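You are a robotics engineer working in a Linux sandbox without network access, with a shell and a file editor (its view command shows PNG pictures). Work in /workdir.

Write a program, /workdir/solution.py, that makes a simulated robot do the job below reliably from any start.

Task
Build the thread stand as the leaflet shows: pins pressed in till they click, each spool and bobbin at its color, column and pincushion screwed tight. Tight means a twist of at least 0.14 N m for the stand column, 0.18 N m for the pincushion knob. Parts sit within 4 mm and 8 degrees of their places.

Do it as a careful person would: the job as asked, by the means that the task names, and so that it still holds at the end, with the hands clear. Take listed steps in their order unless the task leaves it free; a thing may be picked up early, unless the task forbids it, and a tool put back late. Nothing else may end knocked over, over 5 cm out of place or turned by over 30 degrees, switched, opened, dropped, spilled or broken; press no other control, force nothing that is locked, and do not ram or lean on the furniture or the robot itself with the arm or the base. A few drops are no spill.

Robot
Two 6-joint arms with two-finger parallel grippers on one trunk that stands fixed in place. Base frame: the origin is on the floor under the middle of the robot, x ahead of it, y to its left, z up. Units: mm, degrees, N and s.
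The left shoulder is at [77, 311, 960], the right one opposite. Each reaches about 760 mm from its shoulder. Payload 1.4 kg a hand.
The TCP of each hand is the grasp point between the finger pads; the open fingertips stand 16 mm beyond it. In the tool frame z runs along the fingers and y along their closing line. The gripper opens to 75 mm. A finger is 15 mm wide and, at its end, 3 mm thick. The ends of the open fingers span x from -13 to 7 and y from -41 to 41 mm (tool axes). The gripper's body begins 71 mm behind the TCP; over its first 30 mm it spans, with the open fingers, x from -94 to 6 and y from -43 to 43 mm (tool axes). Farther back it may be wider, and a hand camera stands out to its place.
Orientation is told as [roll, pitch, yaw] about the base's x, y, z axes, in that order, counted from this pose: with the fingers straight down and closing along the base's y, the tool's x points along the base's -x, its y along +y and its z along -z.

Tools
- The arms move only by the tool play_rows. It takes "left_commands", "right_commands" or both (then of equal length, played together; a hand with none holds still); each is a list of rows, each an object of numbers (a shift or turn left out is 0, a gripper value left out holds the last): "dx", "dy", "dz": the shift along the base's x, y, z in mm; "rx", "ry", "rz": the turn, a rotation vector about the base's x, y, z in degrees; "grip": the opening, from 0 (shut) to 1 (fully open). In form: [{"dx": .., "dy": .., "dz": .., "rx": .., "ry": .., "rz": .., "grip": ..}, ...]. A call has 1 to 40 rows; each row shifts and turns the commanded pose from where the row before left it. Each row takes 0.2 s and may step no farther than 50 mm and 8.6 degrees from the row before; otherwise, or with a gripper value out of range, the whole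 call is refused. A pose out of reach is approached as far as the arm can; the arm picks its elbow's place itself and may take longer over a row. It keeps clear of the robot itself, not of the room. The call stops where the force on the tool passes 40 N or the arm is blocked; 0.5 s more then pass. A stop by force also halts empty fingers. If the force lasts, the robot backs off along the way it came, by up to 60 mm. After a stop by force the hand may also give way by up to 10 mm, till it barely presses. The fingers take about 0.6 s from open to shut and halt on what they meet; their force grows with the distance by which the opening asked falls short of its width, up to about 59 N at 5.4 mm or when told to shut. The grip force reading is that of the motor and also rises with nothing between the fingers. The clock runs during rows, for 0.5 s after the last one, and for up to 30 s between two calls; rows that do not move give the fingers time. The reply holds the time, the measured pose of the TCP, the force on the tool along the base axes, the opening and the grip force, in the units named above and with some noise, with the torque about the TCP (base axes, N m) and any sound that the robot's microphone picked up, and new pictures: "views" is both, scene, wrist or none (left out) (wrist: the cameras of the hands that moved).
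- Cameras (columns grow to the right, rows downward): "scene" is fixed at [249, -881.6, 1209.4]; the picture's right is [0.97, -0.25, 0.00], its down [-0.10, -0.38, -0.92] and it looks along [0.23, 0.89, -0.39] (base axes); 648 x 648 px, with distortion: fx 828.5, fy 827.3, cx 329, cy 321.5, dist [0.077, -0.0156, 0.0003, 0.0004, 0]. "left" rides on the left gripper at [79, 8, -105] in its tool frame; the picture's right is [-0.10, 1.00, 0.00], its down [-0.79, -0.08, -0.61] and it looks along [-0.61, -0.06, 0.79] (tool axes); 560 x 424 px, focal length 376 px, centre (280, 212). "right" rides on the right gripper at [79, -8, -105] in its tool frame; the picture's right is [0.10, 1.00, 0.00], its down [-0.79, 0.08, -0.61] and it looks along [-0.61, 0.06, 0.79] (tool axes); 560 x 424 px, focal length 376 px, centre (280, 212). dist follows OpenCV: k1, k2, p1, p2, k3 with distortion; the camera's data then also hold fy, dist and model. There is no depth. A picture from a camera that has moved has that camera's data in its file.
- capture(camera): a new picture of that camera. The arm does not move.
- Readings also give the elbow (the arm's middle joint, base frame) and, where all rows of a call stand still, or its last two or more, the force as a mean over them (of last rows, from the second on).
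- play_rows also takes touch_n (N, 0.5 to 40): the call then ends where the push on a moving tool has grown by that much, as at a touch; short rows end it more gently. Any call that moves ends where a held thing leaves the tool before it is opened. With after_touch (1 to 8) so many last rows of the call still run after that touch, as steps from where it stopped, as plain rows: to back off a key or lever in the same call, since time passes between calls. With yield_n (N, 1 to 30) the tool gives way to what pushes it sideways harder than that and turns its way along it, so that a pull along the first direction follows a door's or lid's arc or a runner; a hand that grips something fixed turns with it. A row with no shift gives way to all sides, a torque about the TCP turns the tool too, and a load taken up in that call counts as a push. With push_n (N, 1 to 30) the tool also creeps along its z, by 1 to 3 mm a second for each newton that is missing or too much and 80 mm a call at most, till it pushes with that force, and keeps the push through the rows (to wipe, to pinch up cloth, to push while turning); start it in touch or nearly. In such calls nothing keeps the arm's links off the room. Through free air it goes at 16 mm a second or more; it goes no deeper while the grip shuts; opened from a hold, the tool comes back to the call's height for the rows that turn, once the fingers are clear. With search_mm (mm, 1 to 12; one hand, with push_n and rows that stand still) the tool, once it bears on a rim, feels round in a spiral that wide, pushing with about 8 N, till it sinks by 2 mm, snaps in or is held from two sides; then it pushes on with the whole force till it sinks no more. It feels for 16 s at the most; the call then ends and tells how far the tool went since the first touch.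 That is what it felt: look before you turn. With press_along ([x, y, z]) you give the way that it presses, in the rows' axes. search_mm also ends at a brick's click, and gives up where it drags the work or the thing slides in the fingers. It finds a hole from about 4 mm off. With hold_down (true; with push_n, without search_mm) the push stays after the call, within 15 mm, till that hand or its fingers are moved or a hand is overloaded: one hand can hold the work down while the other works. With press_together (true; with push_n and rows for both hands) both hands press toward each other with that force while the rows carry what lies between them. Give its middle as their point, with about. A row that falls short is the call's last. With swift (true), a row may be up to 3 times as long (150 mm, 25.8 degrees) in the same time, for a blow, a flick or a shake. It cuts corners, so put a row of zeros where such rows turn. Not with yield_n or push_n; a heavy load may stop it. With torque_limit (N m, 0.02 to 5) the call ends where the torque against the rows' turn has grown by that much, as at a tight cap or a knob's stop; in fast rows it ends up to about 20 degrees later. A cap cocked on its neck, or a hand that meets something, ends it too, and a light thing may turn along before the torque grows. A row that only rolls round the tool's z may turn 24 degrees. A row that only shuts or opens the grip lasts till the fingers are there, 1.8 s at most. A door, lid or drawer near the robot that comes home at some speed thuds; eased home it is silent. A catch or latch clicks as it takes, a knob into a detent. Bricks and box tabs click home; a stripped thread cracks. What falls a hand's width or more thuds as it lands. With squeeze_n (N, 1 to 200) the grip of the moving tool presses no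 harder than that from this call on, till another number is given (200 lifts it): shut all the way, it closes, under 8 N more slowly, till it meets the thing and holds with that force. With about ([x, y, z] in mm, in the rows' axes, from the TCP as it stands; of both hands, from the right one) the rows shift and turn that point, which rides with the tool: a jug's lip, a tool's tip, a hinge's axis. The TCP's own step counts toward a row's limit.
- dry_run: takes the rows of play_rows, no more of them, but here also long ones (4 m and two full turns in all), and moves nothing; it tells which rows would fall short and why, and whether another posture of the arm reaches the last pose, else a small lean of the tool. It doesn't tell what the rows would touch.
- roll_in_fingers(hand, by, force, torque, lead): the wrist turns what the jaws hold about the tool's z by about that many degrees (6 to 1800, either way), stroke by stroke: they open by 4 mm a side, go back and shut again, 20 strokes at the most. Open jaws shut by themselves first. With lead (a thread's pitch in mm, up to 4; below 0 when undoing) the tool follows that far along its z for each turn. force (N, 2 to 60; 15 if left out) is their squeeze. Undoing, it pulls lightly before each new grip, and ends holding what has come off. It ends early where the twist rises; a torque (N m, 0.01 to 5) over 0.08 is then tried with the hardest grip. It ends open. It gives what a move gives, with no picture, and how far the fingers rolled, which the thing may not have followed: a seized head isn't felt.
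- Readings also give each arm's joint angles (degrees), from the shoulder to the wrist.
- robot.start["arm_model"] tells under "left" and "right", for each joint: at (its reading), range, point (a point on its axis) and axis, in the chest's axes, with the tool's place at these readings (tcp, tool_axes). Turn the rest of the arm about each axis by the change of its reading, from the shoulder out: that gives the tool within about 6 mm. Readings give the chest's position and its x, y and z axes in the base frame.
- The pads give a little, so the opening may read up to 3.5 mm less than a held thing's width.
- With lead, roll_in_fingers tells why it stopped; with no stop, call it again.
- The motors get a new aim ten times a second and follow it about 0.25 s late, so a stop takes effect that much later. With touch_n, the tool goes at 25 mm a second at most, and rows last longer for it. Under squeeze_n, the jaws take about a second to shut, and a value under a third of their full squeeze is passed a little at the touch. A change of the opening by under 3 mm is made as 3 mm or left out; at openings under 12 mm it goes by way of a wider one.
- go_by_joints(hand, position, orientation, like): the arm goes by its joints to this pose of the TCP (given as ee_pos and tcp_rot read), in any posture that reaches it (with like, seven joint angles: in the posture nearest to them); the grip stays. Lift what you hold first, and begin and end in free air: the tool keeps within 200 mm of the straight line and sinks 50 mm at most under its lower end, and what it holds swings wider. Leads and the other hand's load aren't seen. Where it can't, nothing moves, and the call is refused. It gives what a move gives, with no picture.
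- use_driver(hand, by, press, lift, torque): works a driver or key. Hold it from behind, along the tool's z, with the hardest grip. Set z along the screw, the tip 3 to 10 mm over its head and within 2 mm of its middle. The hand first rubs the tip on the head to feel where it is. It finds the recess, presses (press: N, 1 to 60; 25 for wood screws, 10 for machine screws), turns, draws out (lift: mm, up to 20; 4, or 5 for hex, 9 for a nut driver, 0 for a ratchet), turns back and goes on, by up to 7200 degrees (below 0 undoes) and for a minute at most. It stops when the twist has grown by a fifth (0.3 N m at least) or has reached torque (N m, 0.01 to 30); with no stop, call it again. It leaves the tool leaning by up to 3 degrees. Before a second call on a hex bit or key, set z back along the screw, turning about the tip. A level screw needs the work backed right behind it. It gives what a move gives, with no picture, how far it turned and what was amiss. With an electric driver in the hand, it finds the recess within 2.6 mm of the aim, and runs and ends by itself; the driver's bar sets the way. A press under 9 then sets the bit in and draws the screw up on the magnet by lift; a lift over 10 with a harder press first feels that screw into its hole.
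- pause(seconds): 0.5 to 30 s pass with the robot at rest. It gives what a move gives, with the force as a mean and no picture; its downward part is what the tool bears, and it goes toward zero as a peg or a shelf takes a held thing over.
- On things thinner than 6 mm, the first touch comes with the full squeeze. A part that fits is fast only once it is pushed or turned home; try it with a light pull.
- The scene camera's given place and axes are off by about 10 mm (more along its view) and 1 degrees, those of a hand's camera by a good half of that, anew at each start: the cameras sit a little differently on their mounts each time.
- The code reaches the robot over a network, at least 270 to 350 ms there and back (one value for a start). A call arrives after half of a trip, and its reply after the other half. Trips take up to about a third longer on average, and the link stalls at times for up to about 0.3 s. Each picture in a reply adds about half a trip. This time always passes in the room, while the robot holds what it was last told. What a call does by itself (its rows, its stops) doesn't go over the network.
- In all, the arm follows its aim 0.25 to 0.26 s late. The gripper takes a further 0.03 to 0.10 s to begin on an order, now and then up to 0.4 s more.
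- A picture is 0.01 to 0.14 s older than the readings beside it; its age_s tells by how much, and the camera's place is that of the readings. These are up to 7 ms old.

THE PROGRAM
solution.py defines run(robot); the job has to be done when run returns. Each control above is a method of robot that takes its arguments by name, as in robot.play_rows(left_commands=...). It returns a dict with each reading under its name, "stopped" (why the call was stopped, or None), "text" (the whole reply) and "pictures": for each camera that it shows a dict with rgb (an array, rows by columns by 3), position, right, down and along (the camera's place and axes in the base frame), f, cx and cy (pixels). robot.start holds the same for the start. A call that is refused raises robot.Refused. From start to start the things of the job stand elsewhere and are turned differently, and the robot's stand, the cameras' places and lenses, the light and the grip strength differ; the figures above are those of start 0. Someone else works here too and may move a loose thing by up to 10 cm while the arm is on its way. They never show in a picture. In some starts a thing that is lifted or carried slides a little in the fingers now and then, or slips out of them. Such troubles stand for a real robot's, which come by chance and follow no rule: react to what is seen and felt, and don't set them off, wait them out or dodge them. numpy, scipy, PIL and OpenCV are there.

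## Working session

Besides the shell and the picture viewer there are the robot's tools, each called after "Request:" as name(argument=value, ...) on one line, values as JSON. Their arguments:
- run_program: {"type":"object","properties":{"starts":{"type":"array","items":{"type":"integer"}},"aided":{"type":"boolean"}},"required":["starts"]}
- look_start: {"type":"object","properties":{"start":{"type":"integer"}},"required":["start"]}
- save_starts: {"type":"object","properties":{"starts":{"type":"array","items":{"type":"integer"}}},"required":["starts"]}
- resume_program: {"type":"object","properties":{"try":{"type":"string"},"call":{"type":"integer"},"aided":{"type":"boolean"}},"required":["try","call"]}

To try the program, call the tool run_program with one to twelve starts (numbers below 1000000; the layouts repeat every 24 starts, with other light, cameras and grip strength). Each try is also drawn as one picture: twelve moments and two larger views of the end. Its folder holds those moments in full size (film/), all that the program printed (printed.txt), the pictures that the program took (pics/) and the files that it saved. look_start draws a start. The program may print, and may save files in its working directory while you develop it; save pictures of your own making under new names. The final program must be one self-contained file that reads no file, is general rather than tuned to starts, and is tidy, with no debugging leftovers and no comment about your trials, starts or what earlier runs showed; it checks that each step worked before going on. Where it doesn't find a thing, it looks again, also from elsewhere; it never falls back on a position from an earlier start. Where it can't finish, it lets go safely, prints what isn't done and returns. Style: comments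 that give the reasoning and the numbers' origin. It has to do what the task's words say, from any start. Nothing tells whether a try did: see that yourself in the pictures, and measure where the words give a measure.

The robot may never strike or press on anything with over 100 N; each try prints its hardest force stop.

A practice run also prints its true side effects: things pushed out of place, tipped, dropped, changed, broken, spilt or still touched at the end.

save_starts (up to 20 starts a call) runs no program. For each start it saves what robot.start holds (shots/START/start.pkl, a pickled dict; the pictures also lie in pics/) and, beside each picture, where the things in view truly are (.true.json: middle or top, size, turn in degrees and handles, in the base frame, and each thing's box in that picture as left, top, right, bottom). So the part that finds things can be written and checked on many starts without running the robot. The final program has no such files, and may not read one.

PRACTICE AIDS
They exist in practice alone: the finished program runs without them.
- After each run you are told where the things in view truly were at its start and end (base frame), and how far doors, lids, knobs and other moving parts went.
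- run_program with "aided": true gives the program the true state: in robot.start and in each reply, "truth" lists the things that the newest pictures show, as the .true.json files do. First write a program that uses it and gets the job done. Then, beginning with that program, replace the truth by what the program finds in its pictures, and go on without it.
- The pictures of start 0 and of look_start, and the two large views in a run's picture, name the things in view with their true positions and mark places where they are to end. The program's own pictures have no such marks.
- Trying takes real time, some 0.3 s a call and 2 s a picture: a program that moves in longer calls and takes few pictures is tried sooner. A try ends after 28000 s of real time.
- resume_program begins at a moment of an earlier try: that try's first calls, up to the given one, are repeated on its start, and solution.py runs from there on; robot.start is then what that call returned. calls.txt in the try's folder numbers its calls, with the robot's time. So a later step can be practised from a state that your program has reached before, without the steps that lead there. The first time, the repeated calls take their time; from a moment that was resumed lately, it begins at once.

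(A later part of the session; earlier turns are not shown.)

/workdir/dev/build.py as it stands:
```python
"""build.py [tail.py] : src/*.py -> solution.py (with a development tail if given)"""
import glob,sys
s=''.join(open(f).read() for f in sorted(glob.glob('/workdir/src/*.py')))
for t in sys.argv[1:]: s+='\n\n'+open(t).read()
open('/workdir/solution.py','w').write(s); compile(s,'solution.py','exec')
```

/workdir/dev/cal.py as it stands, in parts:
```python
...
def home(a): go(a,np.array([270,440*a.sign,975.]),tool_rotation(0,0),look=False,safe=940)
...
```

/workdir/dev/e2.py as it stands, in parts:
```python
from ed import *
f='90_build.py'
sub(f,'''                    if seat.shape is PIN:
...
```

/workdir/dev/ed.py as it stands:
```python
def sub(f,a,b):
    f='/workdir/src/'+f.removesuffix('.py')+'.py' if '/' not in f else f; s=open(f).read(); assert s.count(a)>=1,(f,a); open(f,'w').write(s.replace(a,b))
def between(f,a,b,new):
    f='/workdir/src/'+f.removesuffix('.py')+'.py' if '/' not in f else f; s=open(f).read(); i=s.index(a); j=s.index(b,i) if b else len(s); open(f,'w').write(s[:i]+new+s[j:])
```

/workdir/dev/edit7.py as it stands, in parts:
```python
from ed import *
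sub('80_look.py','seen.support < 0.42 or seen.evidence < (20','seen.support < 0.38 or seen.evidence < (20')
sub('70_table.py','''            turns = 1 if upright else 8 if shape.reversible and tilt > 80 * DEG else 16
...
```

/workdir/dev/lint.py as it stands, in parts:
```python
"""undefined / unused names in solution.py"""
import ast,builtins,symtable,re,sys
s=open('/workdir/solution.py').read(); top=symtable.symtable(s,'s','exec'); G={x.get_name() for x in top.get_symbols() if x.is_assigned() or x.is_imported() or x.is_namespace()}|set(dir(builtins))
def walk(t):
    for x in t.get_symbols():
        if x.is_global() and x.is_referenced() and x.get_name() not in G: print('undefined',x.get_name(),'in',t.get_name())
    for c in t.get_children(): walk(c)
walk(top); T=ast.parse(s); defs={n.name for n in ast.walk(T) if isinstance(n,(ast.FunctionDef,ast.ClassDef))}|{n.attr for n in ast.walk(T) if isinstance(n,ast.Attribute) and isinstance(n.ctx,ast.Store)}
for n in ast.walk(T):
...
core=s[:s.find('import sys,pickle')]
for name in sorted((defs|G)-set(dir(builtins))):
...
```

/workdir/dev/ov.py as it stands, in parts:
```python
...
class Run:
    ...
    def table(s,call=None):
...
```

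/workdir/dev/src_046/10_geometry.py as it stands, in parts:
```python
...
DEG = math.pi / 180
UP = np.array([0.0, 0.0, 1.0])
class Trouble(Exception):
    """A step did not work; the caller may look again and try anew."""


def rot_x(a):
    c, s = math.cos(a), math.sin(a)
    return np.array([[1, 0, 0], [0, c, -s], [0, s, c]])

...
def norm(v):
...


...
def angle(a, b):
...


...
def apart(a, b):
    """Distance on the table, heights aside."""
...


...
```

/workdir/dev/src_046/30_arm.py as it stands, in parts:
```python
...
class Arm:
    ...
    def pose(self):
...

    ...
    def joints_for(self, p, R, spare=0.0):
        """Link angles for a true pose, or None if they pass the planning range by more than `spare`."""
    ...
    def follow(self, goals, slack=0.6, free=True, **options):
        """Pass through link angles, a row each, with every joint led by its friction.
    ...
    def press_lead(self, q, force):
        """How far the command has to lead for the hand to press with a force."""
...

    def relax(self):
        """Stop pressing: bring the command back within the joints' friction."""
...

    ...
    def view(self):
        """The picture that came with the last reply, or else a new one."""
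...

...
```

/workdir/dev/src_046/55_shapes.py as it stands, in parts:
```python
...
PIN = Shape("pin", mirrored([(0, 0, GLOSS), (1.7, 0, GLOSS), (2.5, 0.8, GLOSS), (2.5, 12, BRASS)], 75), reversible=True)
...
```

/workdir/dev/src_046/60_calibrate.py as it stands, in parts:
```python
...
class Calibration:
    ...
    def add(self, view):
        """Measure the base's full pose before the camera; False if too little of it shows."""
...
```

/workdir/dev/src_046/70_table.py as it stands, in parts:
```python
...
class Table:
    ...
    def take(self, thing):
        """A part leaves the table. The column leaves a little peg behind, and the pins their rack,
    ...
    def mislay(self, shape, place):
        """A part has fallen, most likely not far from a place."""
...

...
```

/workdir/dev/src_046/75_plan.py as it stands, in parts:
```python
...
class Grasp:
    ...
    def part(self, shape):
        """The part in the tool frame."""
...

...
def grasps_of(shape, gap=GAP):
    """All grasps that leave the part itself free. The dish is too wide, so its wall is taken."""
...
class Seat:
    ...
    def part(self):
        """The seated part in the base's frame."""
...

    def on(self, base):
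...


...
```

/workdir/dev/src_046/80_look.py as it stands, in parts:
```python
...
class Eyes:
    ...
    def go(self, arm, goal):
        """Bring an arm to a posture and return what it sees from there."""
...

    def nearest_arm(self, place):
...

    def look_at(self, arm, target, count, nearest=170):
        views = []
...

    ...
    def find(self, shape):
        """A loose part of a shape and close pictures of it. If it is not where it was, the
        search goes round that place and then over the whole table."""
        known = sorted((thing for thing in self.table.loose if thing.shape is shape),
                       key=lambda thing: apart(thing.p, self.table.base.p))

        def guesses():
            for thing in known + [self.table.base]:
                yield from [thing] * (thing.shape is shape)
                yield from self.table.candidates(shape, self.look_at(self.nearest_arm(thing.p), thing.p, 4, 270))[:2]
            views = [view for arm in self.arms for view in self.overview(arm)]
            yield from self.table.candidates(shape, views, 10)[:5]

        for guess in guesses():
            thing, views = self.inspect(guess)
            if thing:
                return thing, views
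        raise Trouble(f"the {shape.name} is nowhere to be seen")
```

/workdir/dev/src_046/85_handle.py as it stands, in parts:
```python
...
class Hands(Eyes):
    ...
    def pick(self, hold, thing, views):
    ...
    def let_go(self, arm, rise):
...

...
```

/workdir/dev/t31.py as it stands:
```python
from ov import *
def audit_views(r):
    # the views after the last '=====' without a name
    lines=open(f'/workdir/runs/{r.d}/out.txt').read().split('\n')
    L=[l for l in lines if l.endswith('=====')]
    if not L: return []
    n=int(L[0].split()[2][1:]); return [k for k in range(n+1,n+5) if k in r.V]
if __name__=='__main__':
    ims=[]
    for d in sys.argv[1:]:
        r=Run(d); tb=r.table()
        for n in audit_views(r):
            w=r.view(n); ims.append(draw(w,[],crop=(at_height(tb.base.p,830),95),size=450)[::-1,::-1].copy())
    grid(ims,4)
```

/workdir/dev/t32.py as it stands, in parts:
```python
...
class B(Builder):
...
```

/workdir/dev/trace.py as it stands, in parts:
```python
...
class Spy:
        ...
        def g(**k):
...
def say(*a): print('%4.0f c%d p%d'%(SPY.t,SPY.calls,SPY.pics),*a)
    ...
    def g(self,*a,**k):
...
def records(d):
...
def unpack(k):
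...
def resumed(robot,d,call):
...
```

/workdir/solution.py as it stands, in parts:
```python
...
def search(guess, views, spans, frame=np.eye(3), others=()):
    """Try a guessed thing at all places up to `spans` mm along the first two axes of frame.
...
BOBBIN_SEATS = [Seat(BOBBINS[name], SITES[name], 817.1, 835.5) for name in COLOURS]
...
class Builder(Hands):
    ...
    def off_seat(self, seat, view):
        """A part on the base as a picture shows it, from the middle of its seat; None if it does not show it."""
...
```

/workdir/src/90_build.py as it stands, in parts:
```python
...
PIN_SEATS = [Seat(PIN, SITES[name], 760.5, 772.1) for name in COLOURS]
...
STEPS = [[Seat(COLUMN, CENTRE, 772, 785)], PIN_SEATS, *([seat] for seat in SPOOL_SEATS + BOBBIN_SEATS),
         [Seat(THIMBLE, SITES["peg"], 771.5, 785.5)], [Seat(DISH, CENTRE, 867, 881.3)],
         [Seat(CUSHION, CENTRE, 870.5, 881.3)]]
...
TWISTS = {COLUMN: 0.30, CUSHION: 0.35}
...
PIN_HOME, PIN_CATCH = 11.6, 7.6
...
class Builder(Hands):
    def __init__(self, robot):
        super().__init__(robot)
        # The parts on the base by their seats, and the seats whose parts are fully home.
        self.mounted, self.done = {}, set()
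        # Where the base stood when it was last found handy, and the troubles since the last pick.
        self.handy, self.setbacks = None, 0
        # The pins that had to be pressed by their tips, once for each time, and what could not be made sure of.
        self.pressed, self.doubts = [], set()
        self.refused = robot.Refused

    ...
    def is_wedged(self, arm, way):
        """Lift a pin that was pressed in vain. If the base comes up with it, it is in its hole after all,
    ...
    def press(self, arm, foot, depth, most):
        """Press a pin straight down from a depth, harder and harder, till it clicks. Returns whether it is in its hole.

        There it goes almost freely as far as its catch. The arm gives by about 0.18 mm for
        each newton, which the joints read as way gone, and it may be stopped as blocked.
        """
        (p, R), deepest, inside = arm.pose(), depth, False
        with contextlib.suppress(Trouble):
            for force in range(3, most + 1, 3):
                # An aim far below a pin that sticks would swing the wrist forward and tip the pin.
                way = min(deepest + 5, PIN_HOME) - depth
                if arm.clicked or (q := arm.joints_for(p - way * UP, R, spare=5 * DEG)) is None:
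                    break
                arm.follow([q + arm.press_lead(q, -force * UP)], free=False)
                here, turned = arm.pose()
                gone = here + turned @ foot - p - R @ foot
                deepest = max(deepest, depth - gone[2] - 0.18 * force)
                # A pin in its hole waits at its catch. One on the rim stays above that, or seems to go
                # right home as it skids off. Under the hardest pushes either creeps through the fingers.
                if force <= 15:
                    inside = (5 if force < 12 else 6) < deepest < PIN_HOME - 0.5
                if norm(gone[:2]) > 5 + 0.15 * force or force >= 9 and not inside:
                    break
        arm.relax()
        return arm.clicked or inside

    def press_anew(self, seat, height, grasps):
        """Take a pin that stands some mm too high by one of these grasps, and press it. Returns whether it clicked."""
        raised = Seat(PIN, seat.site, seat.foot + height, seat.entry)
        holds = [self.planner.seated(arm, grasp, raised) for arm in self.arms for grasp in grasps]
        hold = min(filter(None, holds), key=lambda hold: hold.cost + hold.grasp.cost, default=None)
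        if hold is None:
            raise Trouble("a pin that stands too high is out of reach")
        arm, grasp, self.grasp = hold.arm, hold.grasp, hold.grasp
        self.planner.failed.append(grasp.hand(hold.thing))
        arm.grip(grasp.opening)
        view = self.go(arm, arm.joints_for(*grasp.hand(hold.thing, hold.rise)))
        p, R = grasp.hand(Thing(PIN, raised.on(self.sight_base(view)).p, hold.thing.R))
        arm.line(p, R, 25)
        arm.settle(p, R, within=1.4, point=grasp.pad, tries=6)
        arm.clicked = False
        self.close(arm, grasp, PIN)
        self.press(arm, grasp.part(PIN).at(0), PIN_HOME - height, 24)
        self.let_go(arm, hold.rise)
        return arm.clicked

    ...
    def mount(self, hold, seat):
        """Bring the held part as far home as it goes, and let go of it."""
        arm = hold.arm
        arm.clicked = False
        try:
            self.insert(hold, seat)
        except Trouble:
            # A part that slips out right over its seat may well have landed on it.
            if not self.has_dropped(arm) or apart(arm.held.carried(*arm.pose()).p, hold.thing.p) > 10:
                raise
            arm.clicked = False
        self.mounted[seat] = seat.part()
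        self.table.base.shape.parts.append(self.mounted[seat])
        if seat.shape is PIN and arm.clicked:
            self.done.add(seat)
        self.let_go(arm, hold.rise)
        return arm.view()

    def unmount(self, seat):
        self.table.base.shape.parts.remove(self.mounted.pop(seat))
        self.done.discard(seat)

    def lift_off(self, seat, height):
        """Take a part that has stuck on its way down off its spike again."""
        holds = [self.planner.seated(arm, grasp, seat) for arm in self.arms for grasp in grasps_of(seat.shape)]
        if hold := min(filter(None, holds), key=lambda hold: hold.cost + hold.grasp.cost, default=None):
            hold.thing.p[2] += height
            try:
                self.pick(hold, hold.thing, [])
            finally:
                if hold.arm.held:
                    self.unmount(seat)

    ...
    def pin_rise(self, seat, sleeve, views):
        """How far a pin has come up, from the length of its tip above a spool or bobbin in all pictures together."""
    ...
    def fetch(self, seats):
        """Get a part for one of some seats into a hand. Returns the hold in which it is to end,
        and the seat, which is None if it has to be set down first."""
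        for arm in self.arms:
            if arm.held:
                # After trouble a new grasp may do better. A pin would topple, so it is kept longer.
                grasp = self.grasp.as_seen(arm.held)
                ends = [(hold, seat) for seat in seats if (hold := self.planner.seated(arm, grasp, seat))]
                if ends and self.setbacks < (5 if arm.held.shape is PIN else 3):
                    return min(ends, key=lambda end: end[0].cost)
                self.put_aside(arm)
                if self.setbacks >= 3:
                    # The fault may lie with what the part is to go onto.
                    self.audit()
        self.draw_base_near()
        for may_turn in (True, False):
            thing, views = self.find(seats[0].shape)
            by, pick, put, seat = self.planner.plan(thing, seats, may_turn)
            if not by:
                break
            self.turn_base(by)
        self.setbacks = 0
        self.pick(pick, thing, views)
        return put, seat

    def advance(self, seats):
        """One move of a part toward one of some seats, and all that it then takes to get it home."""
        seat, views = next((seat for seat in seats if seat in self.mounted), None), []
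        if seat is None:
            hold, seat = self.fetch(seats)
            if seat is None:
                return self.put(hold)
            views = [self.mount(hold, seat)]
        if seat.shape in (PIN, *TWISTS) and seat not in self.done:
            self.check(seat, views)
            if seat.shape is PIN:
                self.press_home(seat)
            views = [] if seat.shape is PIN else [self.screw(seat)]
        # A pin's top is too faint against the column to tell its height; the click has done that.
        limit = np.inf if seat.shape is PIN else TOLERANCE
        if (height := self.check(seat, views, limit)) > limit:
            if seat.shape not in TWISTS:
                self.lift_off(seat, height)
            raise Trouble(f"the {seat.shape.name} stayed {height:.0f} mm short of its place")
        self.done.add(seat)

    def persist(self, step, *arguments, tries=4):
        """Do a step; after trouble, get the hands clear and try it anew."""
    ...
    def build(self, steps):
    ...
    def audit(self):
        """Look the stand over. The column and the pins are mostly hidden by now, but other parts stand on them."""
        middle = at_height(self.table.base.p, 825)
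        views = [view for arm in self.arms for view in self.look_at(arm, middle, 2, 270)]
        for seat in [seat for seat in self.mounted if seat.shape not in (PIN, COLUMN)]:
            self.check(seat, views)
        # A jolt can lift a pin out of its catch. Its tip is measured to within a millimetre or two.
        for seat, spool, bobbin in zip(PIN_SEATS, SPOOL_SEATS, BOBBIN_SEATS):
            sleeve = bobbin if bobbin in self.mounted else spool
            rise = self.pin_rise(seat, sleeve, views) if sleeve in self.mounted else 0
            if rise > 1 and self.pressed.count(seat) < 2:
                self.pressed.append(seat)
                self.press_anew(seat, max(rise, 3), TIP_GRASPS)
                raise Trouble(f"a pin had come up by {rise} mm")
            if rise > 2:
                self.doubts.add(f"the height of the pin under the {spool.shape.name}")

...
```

```bash
cd /workdir/dev; cat > e3.py <<'EOF'
from ed import *
f='90_build.py'
between(f,"        (p, R), deepest, inside = arm.pose(), depth, False","    def press_anew",'''        (p, R), deepest, inside, skidded = arm.pose(), depth, False, False
        with contextlib.suppress(Trouble):
            for force in range(3, most + 1, 3):
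                # An aim far below a pin that sticks would swing the wrist forward and tip the pin.
                way = min(deepest + 5, PIN_HOME) - depth
                if arm.clicked or (q := arm.joints_for(p - way * UP, R, spare=5 * DEG)) is None:
                    break
                arm.follow([q + arm.press_lead(q, -force * UP)], free=False)
                here, turned = arm.pose()
                gone = here + turned @ foot - p - R @ foot
                deepest = max(deepest, depth - gone[2] - 0.18 * force)
                # A pin on the rim stays above the catch, or skids off and seems to go right home without
                # a click. The hardest pushes tell nothing, since any pin then creeps through the fingers.
                inside = deepest > (5 if force < 12 else 6)
                skidded |= force <= 15 and deepest > PIN_HOME - 0.5
                if norm(gone[:2]) > 5 + 0.15 * force or force >= 9 and not inside:
                    break
        arm.relax()
        return arm.clicked or inside and not skidded

''')
sub('10_geometry.py','''    """A step did not work; the caller may look again and try anew."""
''','''    """A step did not work; the caller may look again and try anew."""


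class Missing(Trouble):
    """A part was searched for all over the table in vain."""
''')
sub('80_look.py','raise Trouble(f"the {shape.name} is nowhere to be seen")','raise Missing(f"the {shape.name} is nowhere to be seen")')
sub(f,'''        # The parts on the base by their seats, and the seats whose parts are fully home.
        self.mounted, self.done = {}, set()
''','''        # The parts on the base by their seats, the seats whose parts are fully home, and those
        # on which a part was let go and then not seen.
        self.mounted, self.done, self.unseen = {}, set(), set()
''')
sub(f,'''        self.mounted[seat] = seat.part()
        self.table.base.shape.parts.append(self.mounted[seat])
        if seat.shape is PIN and arm.clicked:
            self.done.add(seat)
        self.let_go(arm, hold.rise)
        return arm.view()

''','''        self.occupy(seat)
        if seat.shape is PIN and arm.clicked:
            self.done.add(seat)
        self.let_go(arm, hold.rise)
        return arm.view()

    def occupy(self, seat):
        self.mounted[seat] = seat.part()
        self.table.base.shape.parts.append(self.mounted[seat])

''')
sub(f,'self.unmount(','self.vacate('); sub(f,'def unmount(','def vacate(')
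sub(f,'''        self.vacate(seat)
        self.table.mislay(seat.shape, place)
''','''        self.vacate(seat)
        self.unseen.add(seat)
        self.table.mislay(seat.shape, place)
''')
sub(f,'''        self.setbacks = 0
        self.pick(pick, thing, views)
''','''        self.setbacks = 0
        self.pick(pick, thing, views)
        self.unseen -= set(seats)
''')
sub(f,'''            hold, seat = self.fetch(seats)
            if seat is None:
''','''            try:
                hold, seat = self.fetch(seats)
            except Missing:
                # A slipped-on part that two searches find nowhere else should be where it was let go.
                # The work goes on, and the look over the whole stand has the last word.
                if seats[0] not in self.unseen or seats[0].shape in (PIN, *TWISTS) or self.setbacks < 2:
                    raise
                self.occupy(seats[0])
                return self.done.add(seats[0])
            if seat is None:
''')
sub(f,'''            rise = self.pin_rise(seat, sleeve, views) if sleeve in self.mounted else 0
''','''            rise = self.pin_rise(seat, sleeve, views) if sleeve in self.mounted else 0
            if rise > 1:
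                tip = sleeve.on(self.table.base).p
                rise = self.pin_rise(seat, sleeve, views + self.look_at(self.nearest_arm(tip), tip, 2, 200))
''')
EOF
python e3.py; cat > y8.py <<'EOF'
@dev
def run(robot):
    b=resumed(robot,'046_start171',234)
    b.build(STEPS[:2])
EOF
python build.py trace.py y8.py; python lint.py | tail; grep -n "def viewpoint" -A32 ../src/75_plan.py
```

```text
once Refused
once say
369:    def viewpoint(self, arm, target, earlier=(), nearest=170):
370-        """Joint angles for a near, free look at a target, from another side than earlier views."""
371-        def cost(option):
372-            q, eye = option
373-            sides = [angle(eye - target, view.eye - target) for view in earlier]
374-            return (norm(eye - target) / 60 + strain(q) + 0.4 * norm(q - arm.q)
375-                    + 4 * max(0, 1 - min(sides, default=1) / (45 * DEG))
376-                    + 2 * self.blindness(arm, *arm.pose_at(q), target, self.table.things()))
377-
378-        def free(option):
379-            q = option[0]
380-            return arm.pose_at(q)[0][2] > OVERHEAD and self.leeway(arm, q, arm.opening, arm.held) > 22
381-
382-        options = [next(filter(free, distances), None)
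383-                   for distances in aims(arm, target, nearest + np.array([0, 20, 40, 70, 120, 190, 270]),
384-                                         range(-75, 76, 15), (-12, 0, 15, 30, 45), (0,))]
385-        if not any(options):
386-            raise Trouble(f"the {arm.side} arm cannot look there")
387-        return min(filter(None, options), key=cost)[0]
```

Request:
resume_program(try="046_start171", call=234, aided=true)

```text
start 171: the program ran to its end; ended at 978 s after 208 calls; force stops 0; side effects: none; picture: runs/047_start171/film.png
truly, at the start (base frame, mm): thread stand base middle [535.0, 5.0, 767.0], turned -95.0 degrees; embroidery spool middle [480.0, 296.0, 780.0], turned 86.0 degrees; bobbin middle [356.0, 244.0, 764.0], turned 86.0 degrees; embroidery spool middle [412.0, 180.0, 780.0], turned 86.0 degrees; bobbin middle [420.0, 300.0, 764.0], turned 86.0 degrees; embroidery spool middle [472.0, 176.0, 780.0], turned 86.0 degrees; bobbin middle [382.0, 341.0, 764.0], turned 7.0 degrees; embroidery spool middle [549.0, 338.0, 772.0], turned 16.0 degrees; bobbin middle [360.0, 304.0, 764.0], turned 86.0 degrees; embroidery spool middle [476.0, 236.0, 780.0], turned 86.0 degrees; bobbin middle [352.0, 185.0, 764.0], turned 86.0 degrees; notions dish middle [330.0, -184.0, 765.0], turned 4.0 degrees; thimble middle [456.0, -279.0, 769.0], turned -140.0 degrees; spool pin middle [489.0, -168.0, 799.0], turned 89.0 degrees; spool pin middle [488.0, -205.0, 799.0], turned 89.0 degrees; spool pin middle [487.0, -242.0, 799.0], turned 89.0 degrees
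truly, at the end (base frame, mm): thread stand base middle [372.0, 6.0, 767.0], turned -75.0 degrees; embroidery spool middle [480.0, 296.0, 780.0], turned 86.0 degrees; bobbin middle [356.0, 244.0, 764.0], turned 86.0 degrees; embroidery spool middle [412.0, 180.0, 780.0], turned 86.0 degrees; bobbin middle [420.0, 300.0, 764.0], turned 86.0 degrees; embroidery spool middle [472.0, 176.0, 780.0], turned 86.0 degrees; bobbin middle [382.0, 341.0, 764.0], turned 7.0 degrees; embroidery spool middle [549.0, 338.0, 772.0], turned 16.0 degrees; bobbin middle [360.0, 304.0, 764.0], turned 86.0 degrees; embroidery spool middle [476.0, 236.0, 780.0], turned 86.0 degrees; bobbin middle [352.0, 185.0, 764.0], turned 86.0 degrees; notions dish middle [330.0, -185.0, 765.0], turned 4.0 degrees; spool pin middle [427.0, 21.0, 798.0], turned 112.0 degrees; spool pin middle [358.0, -49.0, 799.0], turned 138.0 degrees; spool pin middle [387.0, 61.0, 798.0], turned 125.0 degrees; spool pin middle [413.0, -34.0, 798.0], turned 127.0 degrees
```

```bash
cd /workdir/runs; grep "=====\|press\|push\|heard\|lowered\|Trouble\|END" 047_start171/out.txt | cut -c1-130
```

```text
 611 c0 p0 ===== pin
 667 c28 p9     push 3 deep 6.2 [-1.   0.3] [-0.1  0.1  0. ] F [ 0.  -0.8  8.4]
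 669 c29 p9     push 6 deep 7.0 [-1.1 -0. ] [-0.   0.1 -0.3] F [-2.1  0.1 10.5]
 670 c30 p9 heard snap
 670 c30 p9     push 9 deep 9.9 [-0.8 -0.7] [-0.1  0.1 -0.3] F [-1.8 -0.2 13.1]
 671 c31 p9     push 12 deep 8.3 [-0.5  0.3] [ 0.   0.  -0.3] F [-2.8 -0.1  5. ]
 671 c31 p9 press True True 4 F [-2.8 -0.1  5. ]
 671 c31 p9   lowered True 10.5 bel 761.3 true 761.0 t1
 680 c37 p11 ===== pin
 773 c90 p26     push 3 deep 1.0 [-0.3  0.3] [-0.  -0.1  0.1] F [ 0.8  0.8 10.5]
 775 c91 p26     push 6 deep 1.3 [-0.3  0.1] [-0.   0.   0.1] F [-1.3 -0.4 12.5]
 776 c92 p26     push 9 deep 1.1 [-0.4 -0.3] [-0.2 -0.   0.1] F [-1.2 -0.6 14.7]
 777 c93 p26     push 9 deep -0.7 [0.4 0.5] [ 0.1 -0.1  0. ] F [-0.4 -0.4  4.1]
 777 c93 p26 press False False 4 F [-0.4 -0.4  4.1]
 777 c93 p26   lowered False 0.9 bel 771.1 true 770.0 t2
 818 c119 p33     push 3 deep 5.9 [-0.3 -0.2] [-0.1  0.1 -0. ] F [-2.  -1.4  7.2]
 819 c120 p33     push 6 deep 6.6 [-0.5 -0.4] [-0.1  0.1 -0. ] F [-1.2 -0.4 10.2]
 821 c121 p33 heard snap
 821 c121 p33     push 9 deep 11.3 [-0.7 -1. ] [-0.2  0.1  0.1] F [ 0.4  0.5 12.3]
 822 c122 p33     push 12 deep 9.0 [0.  0.3] [0.2 0.  0.1] F [-0.9  0.5  4.1]
 822 c122 p33 press True True 4 F [-0.9  0.5  4.1]
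 822 c122 p33   lowered True 11.2 bel 760.7 true 760.0 t3
 832 c128 p35 ===== pin
 889 c157 p44     push 3 deep 5.9 [-0.3 -0.2] [ 0.1 -0.   0. ] F [1.  0.  7.2]
 890 c158 p44     push 6 deep 6.8 [-0.4 -0.3] [ 0.1 -0.1 -0. ] F [ 0.3  1.2 11.4]
 892 c159 p44     push 9 deep 7.3 [-0.5 -0.3] [-0.1 -0.2 -0. ] F [ 0.6  0.5 11.8]
 893 c160 p44 heard snap
 893 c160 p44     push 12 deep 11.4 [-0.7 -0.7] [-0.2  0.1 -0.1] F [ 0.7  1.4 16.3]
 894 c161 p44     push 15 deep 9.3 [ 0.5 -0.1] [-0.  -0.1 -0.2] F [-0.5 -0.1  4.2]
 894 c161 p44 press True True 5 F [-0.5 -0.1  4.2]
 894 c161 p44   lowered True 12.0 
 904 c167 p46 ===== pin
 968 c201 p57     push 3 deep 6.5 [-0.2 -0.1] [0.1 0.  0. ] F [0.  1.7 8.2]
 969 c202 p57     push 6 deep 6.9 [-0.7 -0.5] [0.  0.1 0.2] F [-0.7 -0.9  9.3]
 970 c203 p57     push 9 deep 7.9 [-0.6 -0.6] [0.  0.2 0.2] F [-1.8 -0.2 12.4]
 972 c204 p57 heard snap
 972 c204 p57     push 12 deep 11.5 [-0.7 -0.5] [-0.1  0.1  0.2] F [-0.2 -0.4 15.4]
 973 c205 p57     push 15 deep 9.4 [-0.3  0.8] [0.1 0.1 0.1] F [-0.5  0.   5.2]
 973 c205 p57 press True True 5 F [-0.5  0.   5.2]
 973 c205 p57   lowered True 12.1 
 978 c208 p58 END real 410 cpu 23
```

```bash
cd /workdir/dev; grep -h "lowered True" ../runs/04[36]_*/out.txt | awk '$10>755 && $10<767 {c[$10]++} END{for(k in c)print k,c[k]}'; grep -n "class Grasp" -A48 ../src/75_plan.py ../src/*.py | grep -v "^../src/75_plan.py-.*^$" | cut -d- -f3- | head -70; cat > y9.py <<'EOF'
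@dev
def run(robot):
    d='046_start171'; b=resumed(robot,d,234); arm=b.arms[1]; R=records(d)
    for a in b.arms:
        S=[r for r in R if r[0]=='send' and r[1]<=269 and r[3]==a.side][-1]; a.command,a.lead=S[4],S[6]
    V=[r[2] for r in R if r[0]=='view' and r[1]==79][-1]
    arm.held=b.gripped=unpack(V['held']); b.felt=True
    b.grasp=min((g for g in grasps_of(PIN) if not g.pad[2]),key=lambda g:norm(g.part(PIN).p-arm.held.p)+10*angle(g.part(PIN).axis,arm.held.axis))
    pin=min((t for t in b.table.loose if t.shape is PIN),key=lambda t:apart(t.p,np.array([493,-202,0])));b.table.take(pin)
    seat=min(PIN_SEATS,key=lambda s:apart(s.on(b.table.base).p,arm.pose()[0]))
    w=b.is_wedged(arm,15); say('wedged',w)
    b.occupy(seat); b.let_go(arm,45)
    b.persist(b.advance,[seat],tries=5)
    say('done',seat in b.done,b.doubts)
    b.look_at(arm,b.table.base.p,1,270)
EOF
python build.py trace.py y9.py
```

```text
759.0 1
761.0 2
760.0 70
../src/75_plan.py:23:class Grasp:
    """The hand's pose in a part's frame. It leans by `lean`, camera side down."""

    def __init__(self, shape, lean, height, depth, side=0.0, gap=GAP):
        widths = GRIPS[shape][0]
        self.lean, self.width, self.gap = lean, widths.get(height, 2 * shape.radius), gap
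        self.opening = self.width + 2 * gap
        # The fingers widen toward their backs, which have to clear the dish's wall, or the rack behind the thimble.
        self.pad = np.array([-3.0 if shape in (DISH, THIMBLE) else 0.0, 0.0, depth])
        self.R = tool_rotation(0, lean)
        self.p = np.array([0.0, side, height - shape.height / 2]) - self.R @ self.pad
        # A pin tips easily between the very ends of the fingers.
        self.cost = (0.3 if shape is PIN else 0.04) * depth + 0.3 * (height != max(widths))

    def hand(self, thing, rise=0.0):
        return thing.p + thing.R @ self.p + rise * UP, thing.R @ self.R

    def part(self, shape):
        """The part in the tool frame."""
        return Thing(shape, -self.p @ self.R, self.R.T)

    def as_seen(self, held):
        """This grasp as it has turned out, from the part's pose in the tool frame."""
        grasp = copy.copy(self)
        grasp.p, grasp.R = -held.p @ held.R, held.R.T
        return grasp


@functools.lru_cache(None)
def grasps_of(shape, gap=GAP):
    """All grasps that leave the part itself free. The dish is too wide, so its wall is taken."""
    def depths(lean):
        # A lying pin is so low that only the fingers' lowest corners reach past its middle.
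        if shape is PIN and abs(math.sin(lean)) > 0.65:
            return 0, FINGER_APEX[2] - (PIN.radius - 6 * abs(math.cos(lean))) / abs(math.sin(lean))
        return GRIPS[shape][1]

    grasps = [Grasp(shape, lean, *rest, gap) for lean in np.arange(-174, 181, 6) * DEG
              for rest in itertools.product(GRIPS[shape][0], depths(lean), (-37.0, 37.0) if shape is DISH else (0.0,))]
    return [grasp for grasp in grasps if hand_distance((shape.surface - grasp.p) @ grasp.R, grasp.opening).min() > 1]


class Hold:
    """An arm that grips a thing; the thing's frame is spun about its axis to face the hand.
    The hand comes from, and leaves to, `rise` mm straight above."""

    def __init__(self, arm, grasp, thing, rise, cost):
        self.arm, self.grasp, self.thing, self.rise, self.cost = arm, grasp, thing, rise, cost


../src/75_plan.py:23:class Grasp:
    """The hand's pose in a part's frame. It leans by `lean`, camera side down."""

    def __init__(self, shape, lean, height, depth, side=0.0, gap=GAP):
        widths = GRIPS[shape][0]
        self.lean, self.width, self.gap = lean, widths.get(height, 2 * shape.radius), gap
        self.opening = self.width + 2 * gap
        # The fingers widen toward their backs, which have to clear the dish's wall, or the rack behind the thimble.
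        self.pad = np.array([-3.0 if shape in (DISH, THIMBLE) else 0.0, 0.0, depth])
        self.R = tool_rotation(0, lean)
        self.p = np.array([0.0, side, height - shape.height / 2]) - self.R @ self.pad
        # A pin tips easily between the very ends of the fingers.
        self.cost = (0.3 if shape is PIN else 0.04) * depth + 0.3 * (height != max(widths))

    def hand(self, thing, rise=0.0):
        return thing.p + thing.R @ self.p + rise * UP, thing.R @ self.R

    def part(self, shape):
        """The part in the tool frame."""
        return Thing(shape, -self.p @ self.R, self.R.T)
```

Request:
resume_program(try="046_start171", call=269, aided=true)

```text
start 171: the program ran to its end; ended at 717 s after 23 calls; force stops 0; side effects: none; picture: runs/048_start171/film.png
truly, at the start (base frame, mm): thread stand base middle [535.0, 5.0, 767.0], turned -95.0 degrees; embroidery spool middle [480.0, 296.0, 780.0], turned 86.0 degrees; bobbin middle [356.0, 244.0, 764.0], turned 86.0 degrees; embroidery spool middle [412.0, 180.0, 780.0], turned 86.0 degrees; bobbin middle [420.0, 300.0, 764.0], turned 86.0 degrees; embroidery spool middle [472.0, 176.0, 780.0], turned 86.0 degrees; bobbin middle [382.0, 341.0, 764.0], turned 7.0 degrees; embroidery spool middle [549.0, 338.0, 772.0], turned 16.0 degrees; bobbin middle [360.0, 304.0, 764.0], turned 86.0 degrees; embroidery spool middle [476.0, 236.0, 780.0], turned 86.0 degrees; bobbin middle [352.0, 185.0, 764.0], turned 86.0 degrees; notions dish middle [330.0, -184.0, 765.0], turned 4.0 degrees; thimble middle [456.0, -279.0, 769.0], turned -140.0 degrees; spool pin middle [489.0, -168.0, 799.0], turned 89.0 degrees; spool pin middle [488.0, -205.0, 799.0], turned 89.0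 degrees; spool pin middle [487.0, -242.0, 799.0], turned 89.0 degrees
truly, at the end (base frame, mm): thread stand base middle [371.0, 5.0, 767.0], turned -75.0 degrees; embroidery spool middle [480.0, 296.0, 780.0], turned 86.0 degrees; bobbin middle [356.0, 244.0, 764.0], turned 86.0 degrees; embroidery spool middle [412.0, 180.0, 780.0], turned 86.0 degrees; bobbin middle [420.0, 300.0, 764.0], turned 86.0 degrees; embroidery spool middle [472.0, 176.0, 780.0], turned 86.0 degrees; bobbin middle [382.0, 341.0, 764.0], turned 7.0 degrees; embroidery spool middle [549.0, 338.0, 772.0], turned 16.0 degrees; bobbin middle [360.0, 304.0, 764.0], turned 86.0 degrees; embroidery spool middle [476.0, 236.0, 780.0], turned 86.0 degrees; bobbin middle [352.0, 185.0, 764.0], turned 86.0 degrees; notions dish middle [330.0, -185.0, 765.0], turned 4.0 degrees; spool pin middle [357.0, -51.0, 798.0], turned 138.0 degrees; stand column middle [371.0, 5.0, 827.0], turned 127.0 degrees; pincushion knob middle [333.0, -283.0, 783.0], turned -154.0 degrees; pin board middle [415.0, -241.0, 764.0], turned -91.0 degrees
```

```bash
cd /workdir/runs; cut -c1-150 048_start171/out.txt
```

```text
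 678 c1 p1   base [373.    8.8 761.4] d [-0.  -0.2 -0.1] yaw+0.1 s0.89 e189
 681 c3 p2   base [374.4  10.6 765.5] d [1.5 1.8 4. ] yaw+0.4 s0.58 e127
 688 c7 p2   sink 15.0: [-1.6 -1.1 -8.5] in 4 F [-1.5 -3.8  6.5]
 688 c7 p2 wedged True
 692 c10 p3 ===== pin
 694 c11 p4   base [372.8   8.  761.7] d [-1.7 -2.6  0.2] yaw-0.7 s0.85 e248
 694 c11 p4 height pin s0.72 t1 3.9
 694 c11 p4 checked pin 3.9 looks 1
 699 c13 p5   base [372.3   7.9 761.5] d [-0.5 -0.1 -0. ] yaw-0.1 s0.79 e238
 702 c14 p5   settle 1.1 in 0
 704 c15 p5   close 3.5 49.7
 705 c16 p5     push 3 deep 7.7 [-0.1 -0.2] [-0.1 -0.  -0. ] F [ 1.  -1.6  7.5]
 706 c17 p5 heard snap
 706 c17 p5     push 6 deep 10.6 [ 0.  -0.2] [ 0.1 -0.3  0. ] F [-1.  -2.1  9.6]
 707 c18 p5     push 9 deep 9.2 [0.5 0. ] [ 0.1 -0.3  0. ] F [-1.7 -1.7  3.8]
 707 c18 p5 press True True 3 F [-1.7 -1.7  3.8]
 712 c21 p6 pressed anew True
 712 c21 p6 pressed home
 714 c22 p7   base [373.4   9.  762.3] d [1.  1.1 0.8] yaw+0.0 s0.84 e235
 714 c22 p7 height pin s0.68 t3 3.8
 714 c22 p7 checked pin 3.8 looks 1
 714 c22 p7 done True set()
 716 c23 p8 END real 35 cpu 3
```

```bash
cd /workdir/dev; cat > t40.py <<'EOF'
import re,glob,numpy as np
D=[]
for f in glob.glob('/workdir/runs/04[36]_*/out.txt'):
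    last=None; pin=False
    for l in open(f):
        if '=====' in l: pin=l.strip().endswith('===== pin'); last=None
        if 'inserted' in l: pin=False
        if pin and (m:=re.search(r' p(\d+)   base \[ *\S+ +\S+ +([\d.]+)',l)):
            n,z=int(m.group(1)),float(m.group(2))
            if last and n==last[0]+1: D.append(z-last[1])
            last=(n,z)
D=np.sort(D); print(len(D),D[-8:].round(1))
EOF
python t40.py; cat > t41.py <<'EOF'
from t32 import *
r=Run('046_start180'); tb=r.table(579); seat=BOBBIN_SEATS[0]
b=B(tb); b.occupy(seat)
for n in (198,199,200,201,202):
    w=r.view(n); w.arm.held=None; t=b.off_seat(seat,w); print(n,t and (t.p,round(t.support,2)))
b.vacate(seat); b.unseen={seat}
def fetch(seats): raise Missing('x')
b.fetch=fetch; b.planner=None; b.refused=KeyError; b.setbacks=1
b.build([[seat]]); print(seat in b.done, seat in b.mounted, b.setbacks)
EOF
python t41.py; python build.py; python lint.py | tail; awk 'length>120' ../solution.py; diff -r src_046 ../src
```

```text
493 [1.7 1.8 1.8 1.9 2.  2.  2.8 3.4]
198 (array([-3.5,  1. ,  0.5]), np.float64(0.64))
199 (array([-3.5, -0.3,  1.2]), np.float64(0.64))
200 (array([-2.9,  1.9,  0.8]), np.float64(0.63))
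201 (array([-2.8,  1.1,  0.8]), np.float64(0.63))
202 (array([-3. ,  0.9,  0.9]), np.float64(0.64))
Trouble: x
True True 2
diff -r src_046/10_geometry.py ../src/10_geometry.py
23a24,27
> class Missing(Trouble):
>     """A part was searched for all over the table in vain."""
> 
> 
diff -r src_046/80_look.py ../src/80_look.py
220c220
<         raise Trouble(f"the {shape.name} is nowhere to be seen")
---
>         raise Missing(f"the {shape.name} is nowhere to be seen")
diff -r src_046/90_build.py ../src/90_build.py
36,37c36,38
<         # The parts on the base by their seats, and the seats whose parts are fully home.
<         self.mounted, self.done = {}, set()
---
>         # The parts on the base by their seats, the seats whose parts are fully home, and those
>         # on which a part was let go and then not seen.
>         self.mounted, self.done, self.unseen = {}, set(), set()
168c169,170
<                         arm.rise(6 + max(self.depth(arm, seat, p, R), 0))
---
>                         if self.is_wedged(arm, 6 + max(self.depth(arm, seat, p, R), 0)):
>                             return
175a178,188
>     def is_wedged(self, arm, way):
>         """Lift a pin that was pressed in vain. If the base comes up with it, it is in its hole after all,
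>         and is let down again. A picture tells the base's height to about a millimetre."""
>         level = self.sight_base(arm.view()).p[2]
>         arm.rise(way)
>         with contextlib.suppress(Trouble):
>             if self.sight_base(arm.view()).p[2] < level + 2.4:
>                 return False
>         arm.sink(way, 3)
>         return True
> 
192c205
<         (p, R), deepest, inside = arm.pose(), depth, False
---
>         (p, R), deepest, inside, skidded = arm.pose(), depth, False, False
203c216,217
<                 # Pressed hard on the rim, a pin creeps through the fingers or skids off.
---
>                 # A pin on the rim stays above the catch, or skids off and seems to go right home without
>                 # a click. The hardest pushes tell nothing, since any pin then creeps through the fingers.
204a219
>                 skidded |= force <= 15 and deepest > PIN_HOME - 0.5
208,209c223
<         # One that seems all the way home without a click has slid instead.
<         return arm.clicked or inside and deepest < PIN_HOME - 0.5
---
>         return arm.clicked or inside and not skidded
248,249c262
<         self.mounted[seat] = seat.part()
<         self.table.base.shape.parts.append(self.mounted[seat])
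---
>         self.occupy(seat)
255c268,272
<     def unmount(self, seat):
---
>     def occupy(self, seat):
>         self.mounted[seat] = seat.part()
>         self.table.base.shape.parts.append(self.mounted[seat])
> 
>     def vacate(self, seat):
268c285
<                     self.unmount(seat)
---
>                     self.vacate(seat)
284,285c301,306
<         start = max(tried, key=lambda thing: view.agreement(thing.outline(view, others)))
<         seen = fit(start, [view], (0.4, 0.4, 1), (2, 2, 1), others=others, pivot=start.at(0))
---
>         starts = [max(tried, key=lambda thing: view.agreement(thing.outline(view, others)))]
>         if seat in SPOOL_SEATS + BOBBIN_SEATS:
>             # A pin can lean by 3 degrees in its catch, and takes what sits on it along.
>             starts.append(search(target, [view], (3.5, 3.5), others=others))
>         seen = max((fit(start, [view], (0.4, 0.4, 1), (2, 2, 1), others=others, pivot=start.at(0)) for start in starts),
>                    key=lambda thing: thing.support)
330c351,352
<         self.unmount(seat)
---
>         self.vacate(seat)
>         self.unseen.add(seat)
426a449
>         self.unseen -= set(seats)
433c456,464
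<             hold, seat = self.fetch(seats)
---
>             try:
>                 hold, seat = self.fetch(seats)
>             except Missing:
>                 # A slipped-on part that two searches find nowhere else should be where it was let go.
>                 # The work goes on, and the look over the whole stand has the last word.
>                 if seats[0] not in self.unseen or seats[0].shape in (PIN, *TWISTS) or self.setbacks < 2:
>                     raise
>                 self.occupy(seats[0])
>                 return self.done.add(seats[0])
481a513,515
>             if rise > 1:
>                 tip = sleeve.on(self.table.base).p
>                 rise = self.pin_rise(seat, sleeve, views + self.look_at(self.nearest_arm(tip), tip, 2, 200))
```

```bash
cd /workdir; cp -r src dev/src_049; cp solution.py dev/solution_049.py; grep -c "say(\|pickle\|open(" solution.py; head -30 solution.py
```

```text
0
import contextlib
import copy
import functools
import itertools
import math

import cv2
import numpy as np
from scipy.optimize import least_squares
from scipy.spatial.transform import Rotation

# ---------------------------------------------------------------------------
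# Geometry. Lengths are in mm and angles in radians. A pose is a pair (p, R).
# ---------------------------------------------------------------------------

DEG = math.pi / 180
UP = np.array([0.0, 0.0, 1.0])


class Trouble(Exception):
    """A step did not work; the caller may look again and try anew."""


class Missing(Trouble):
    """A part was searched for all over the table in vain."""


def rot_x(a):
    c, s = math.cos(a), math.sin(a)
    return np.array([[1, 0, 0], [0, c, -s], [0, s, c]])
```

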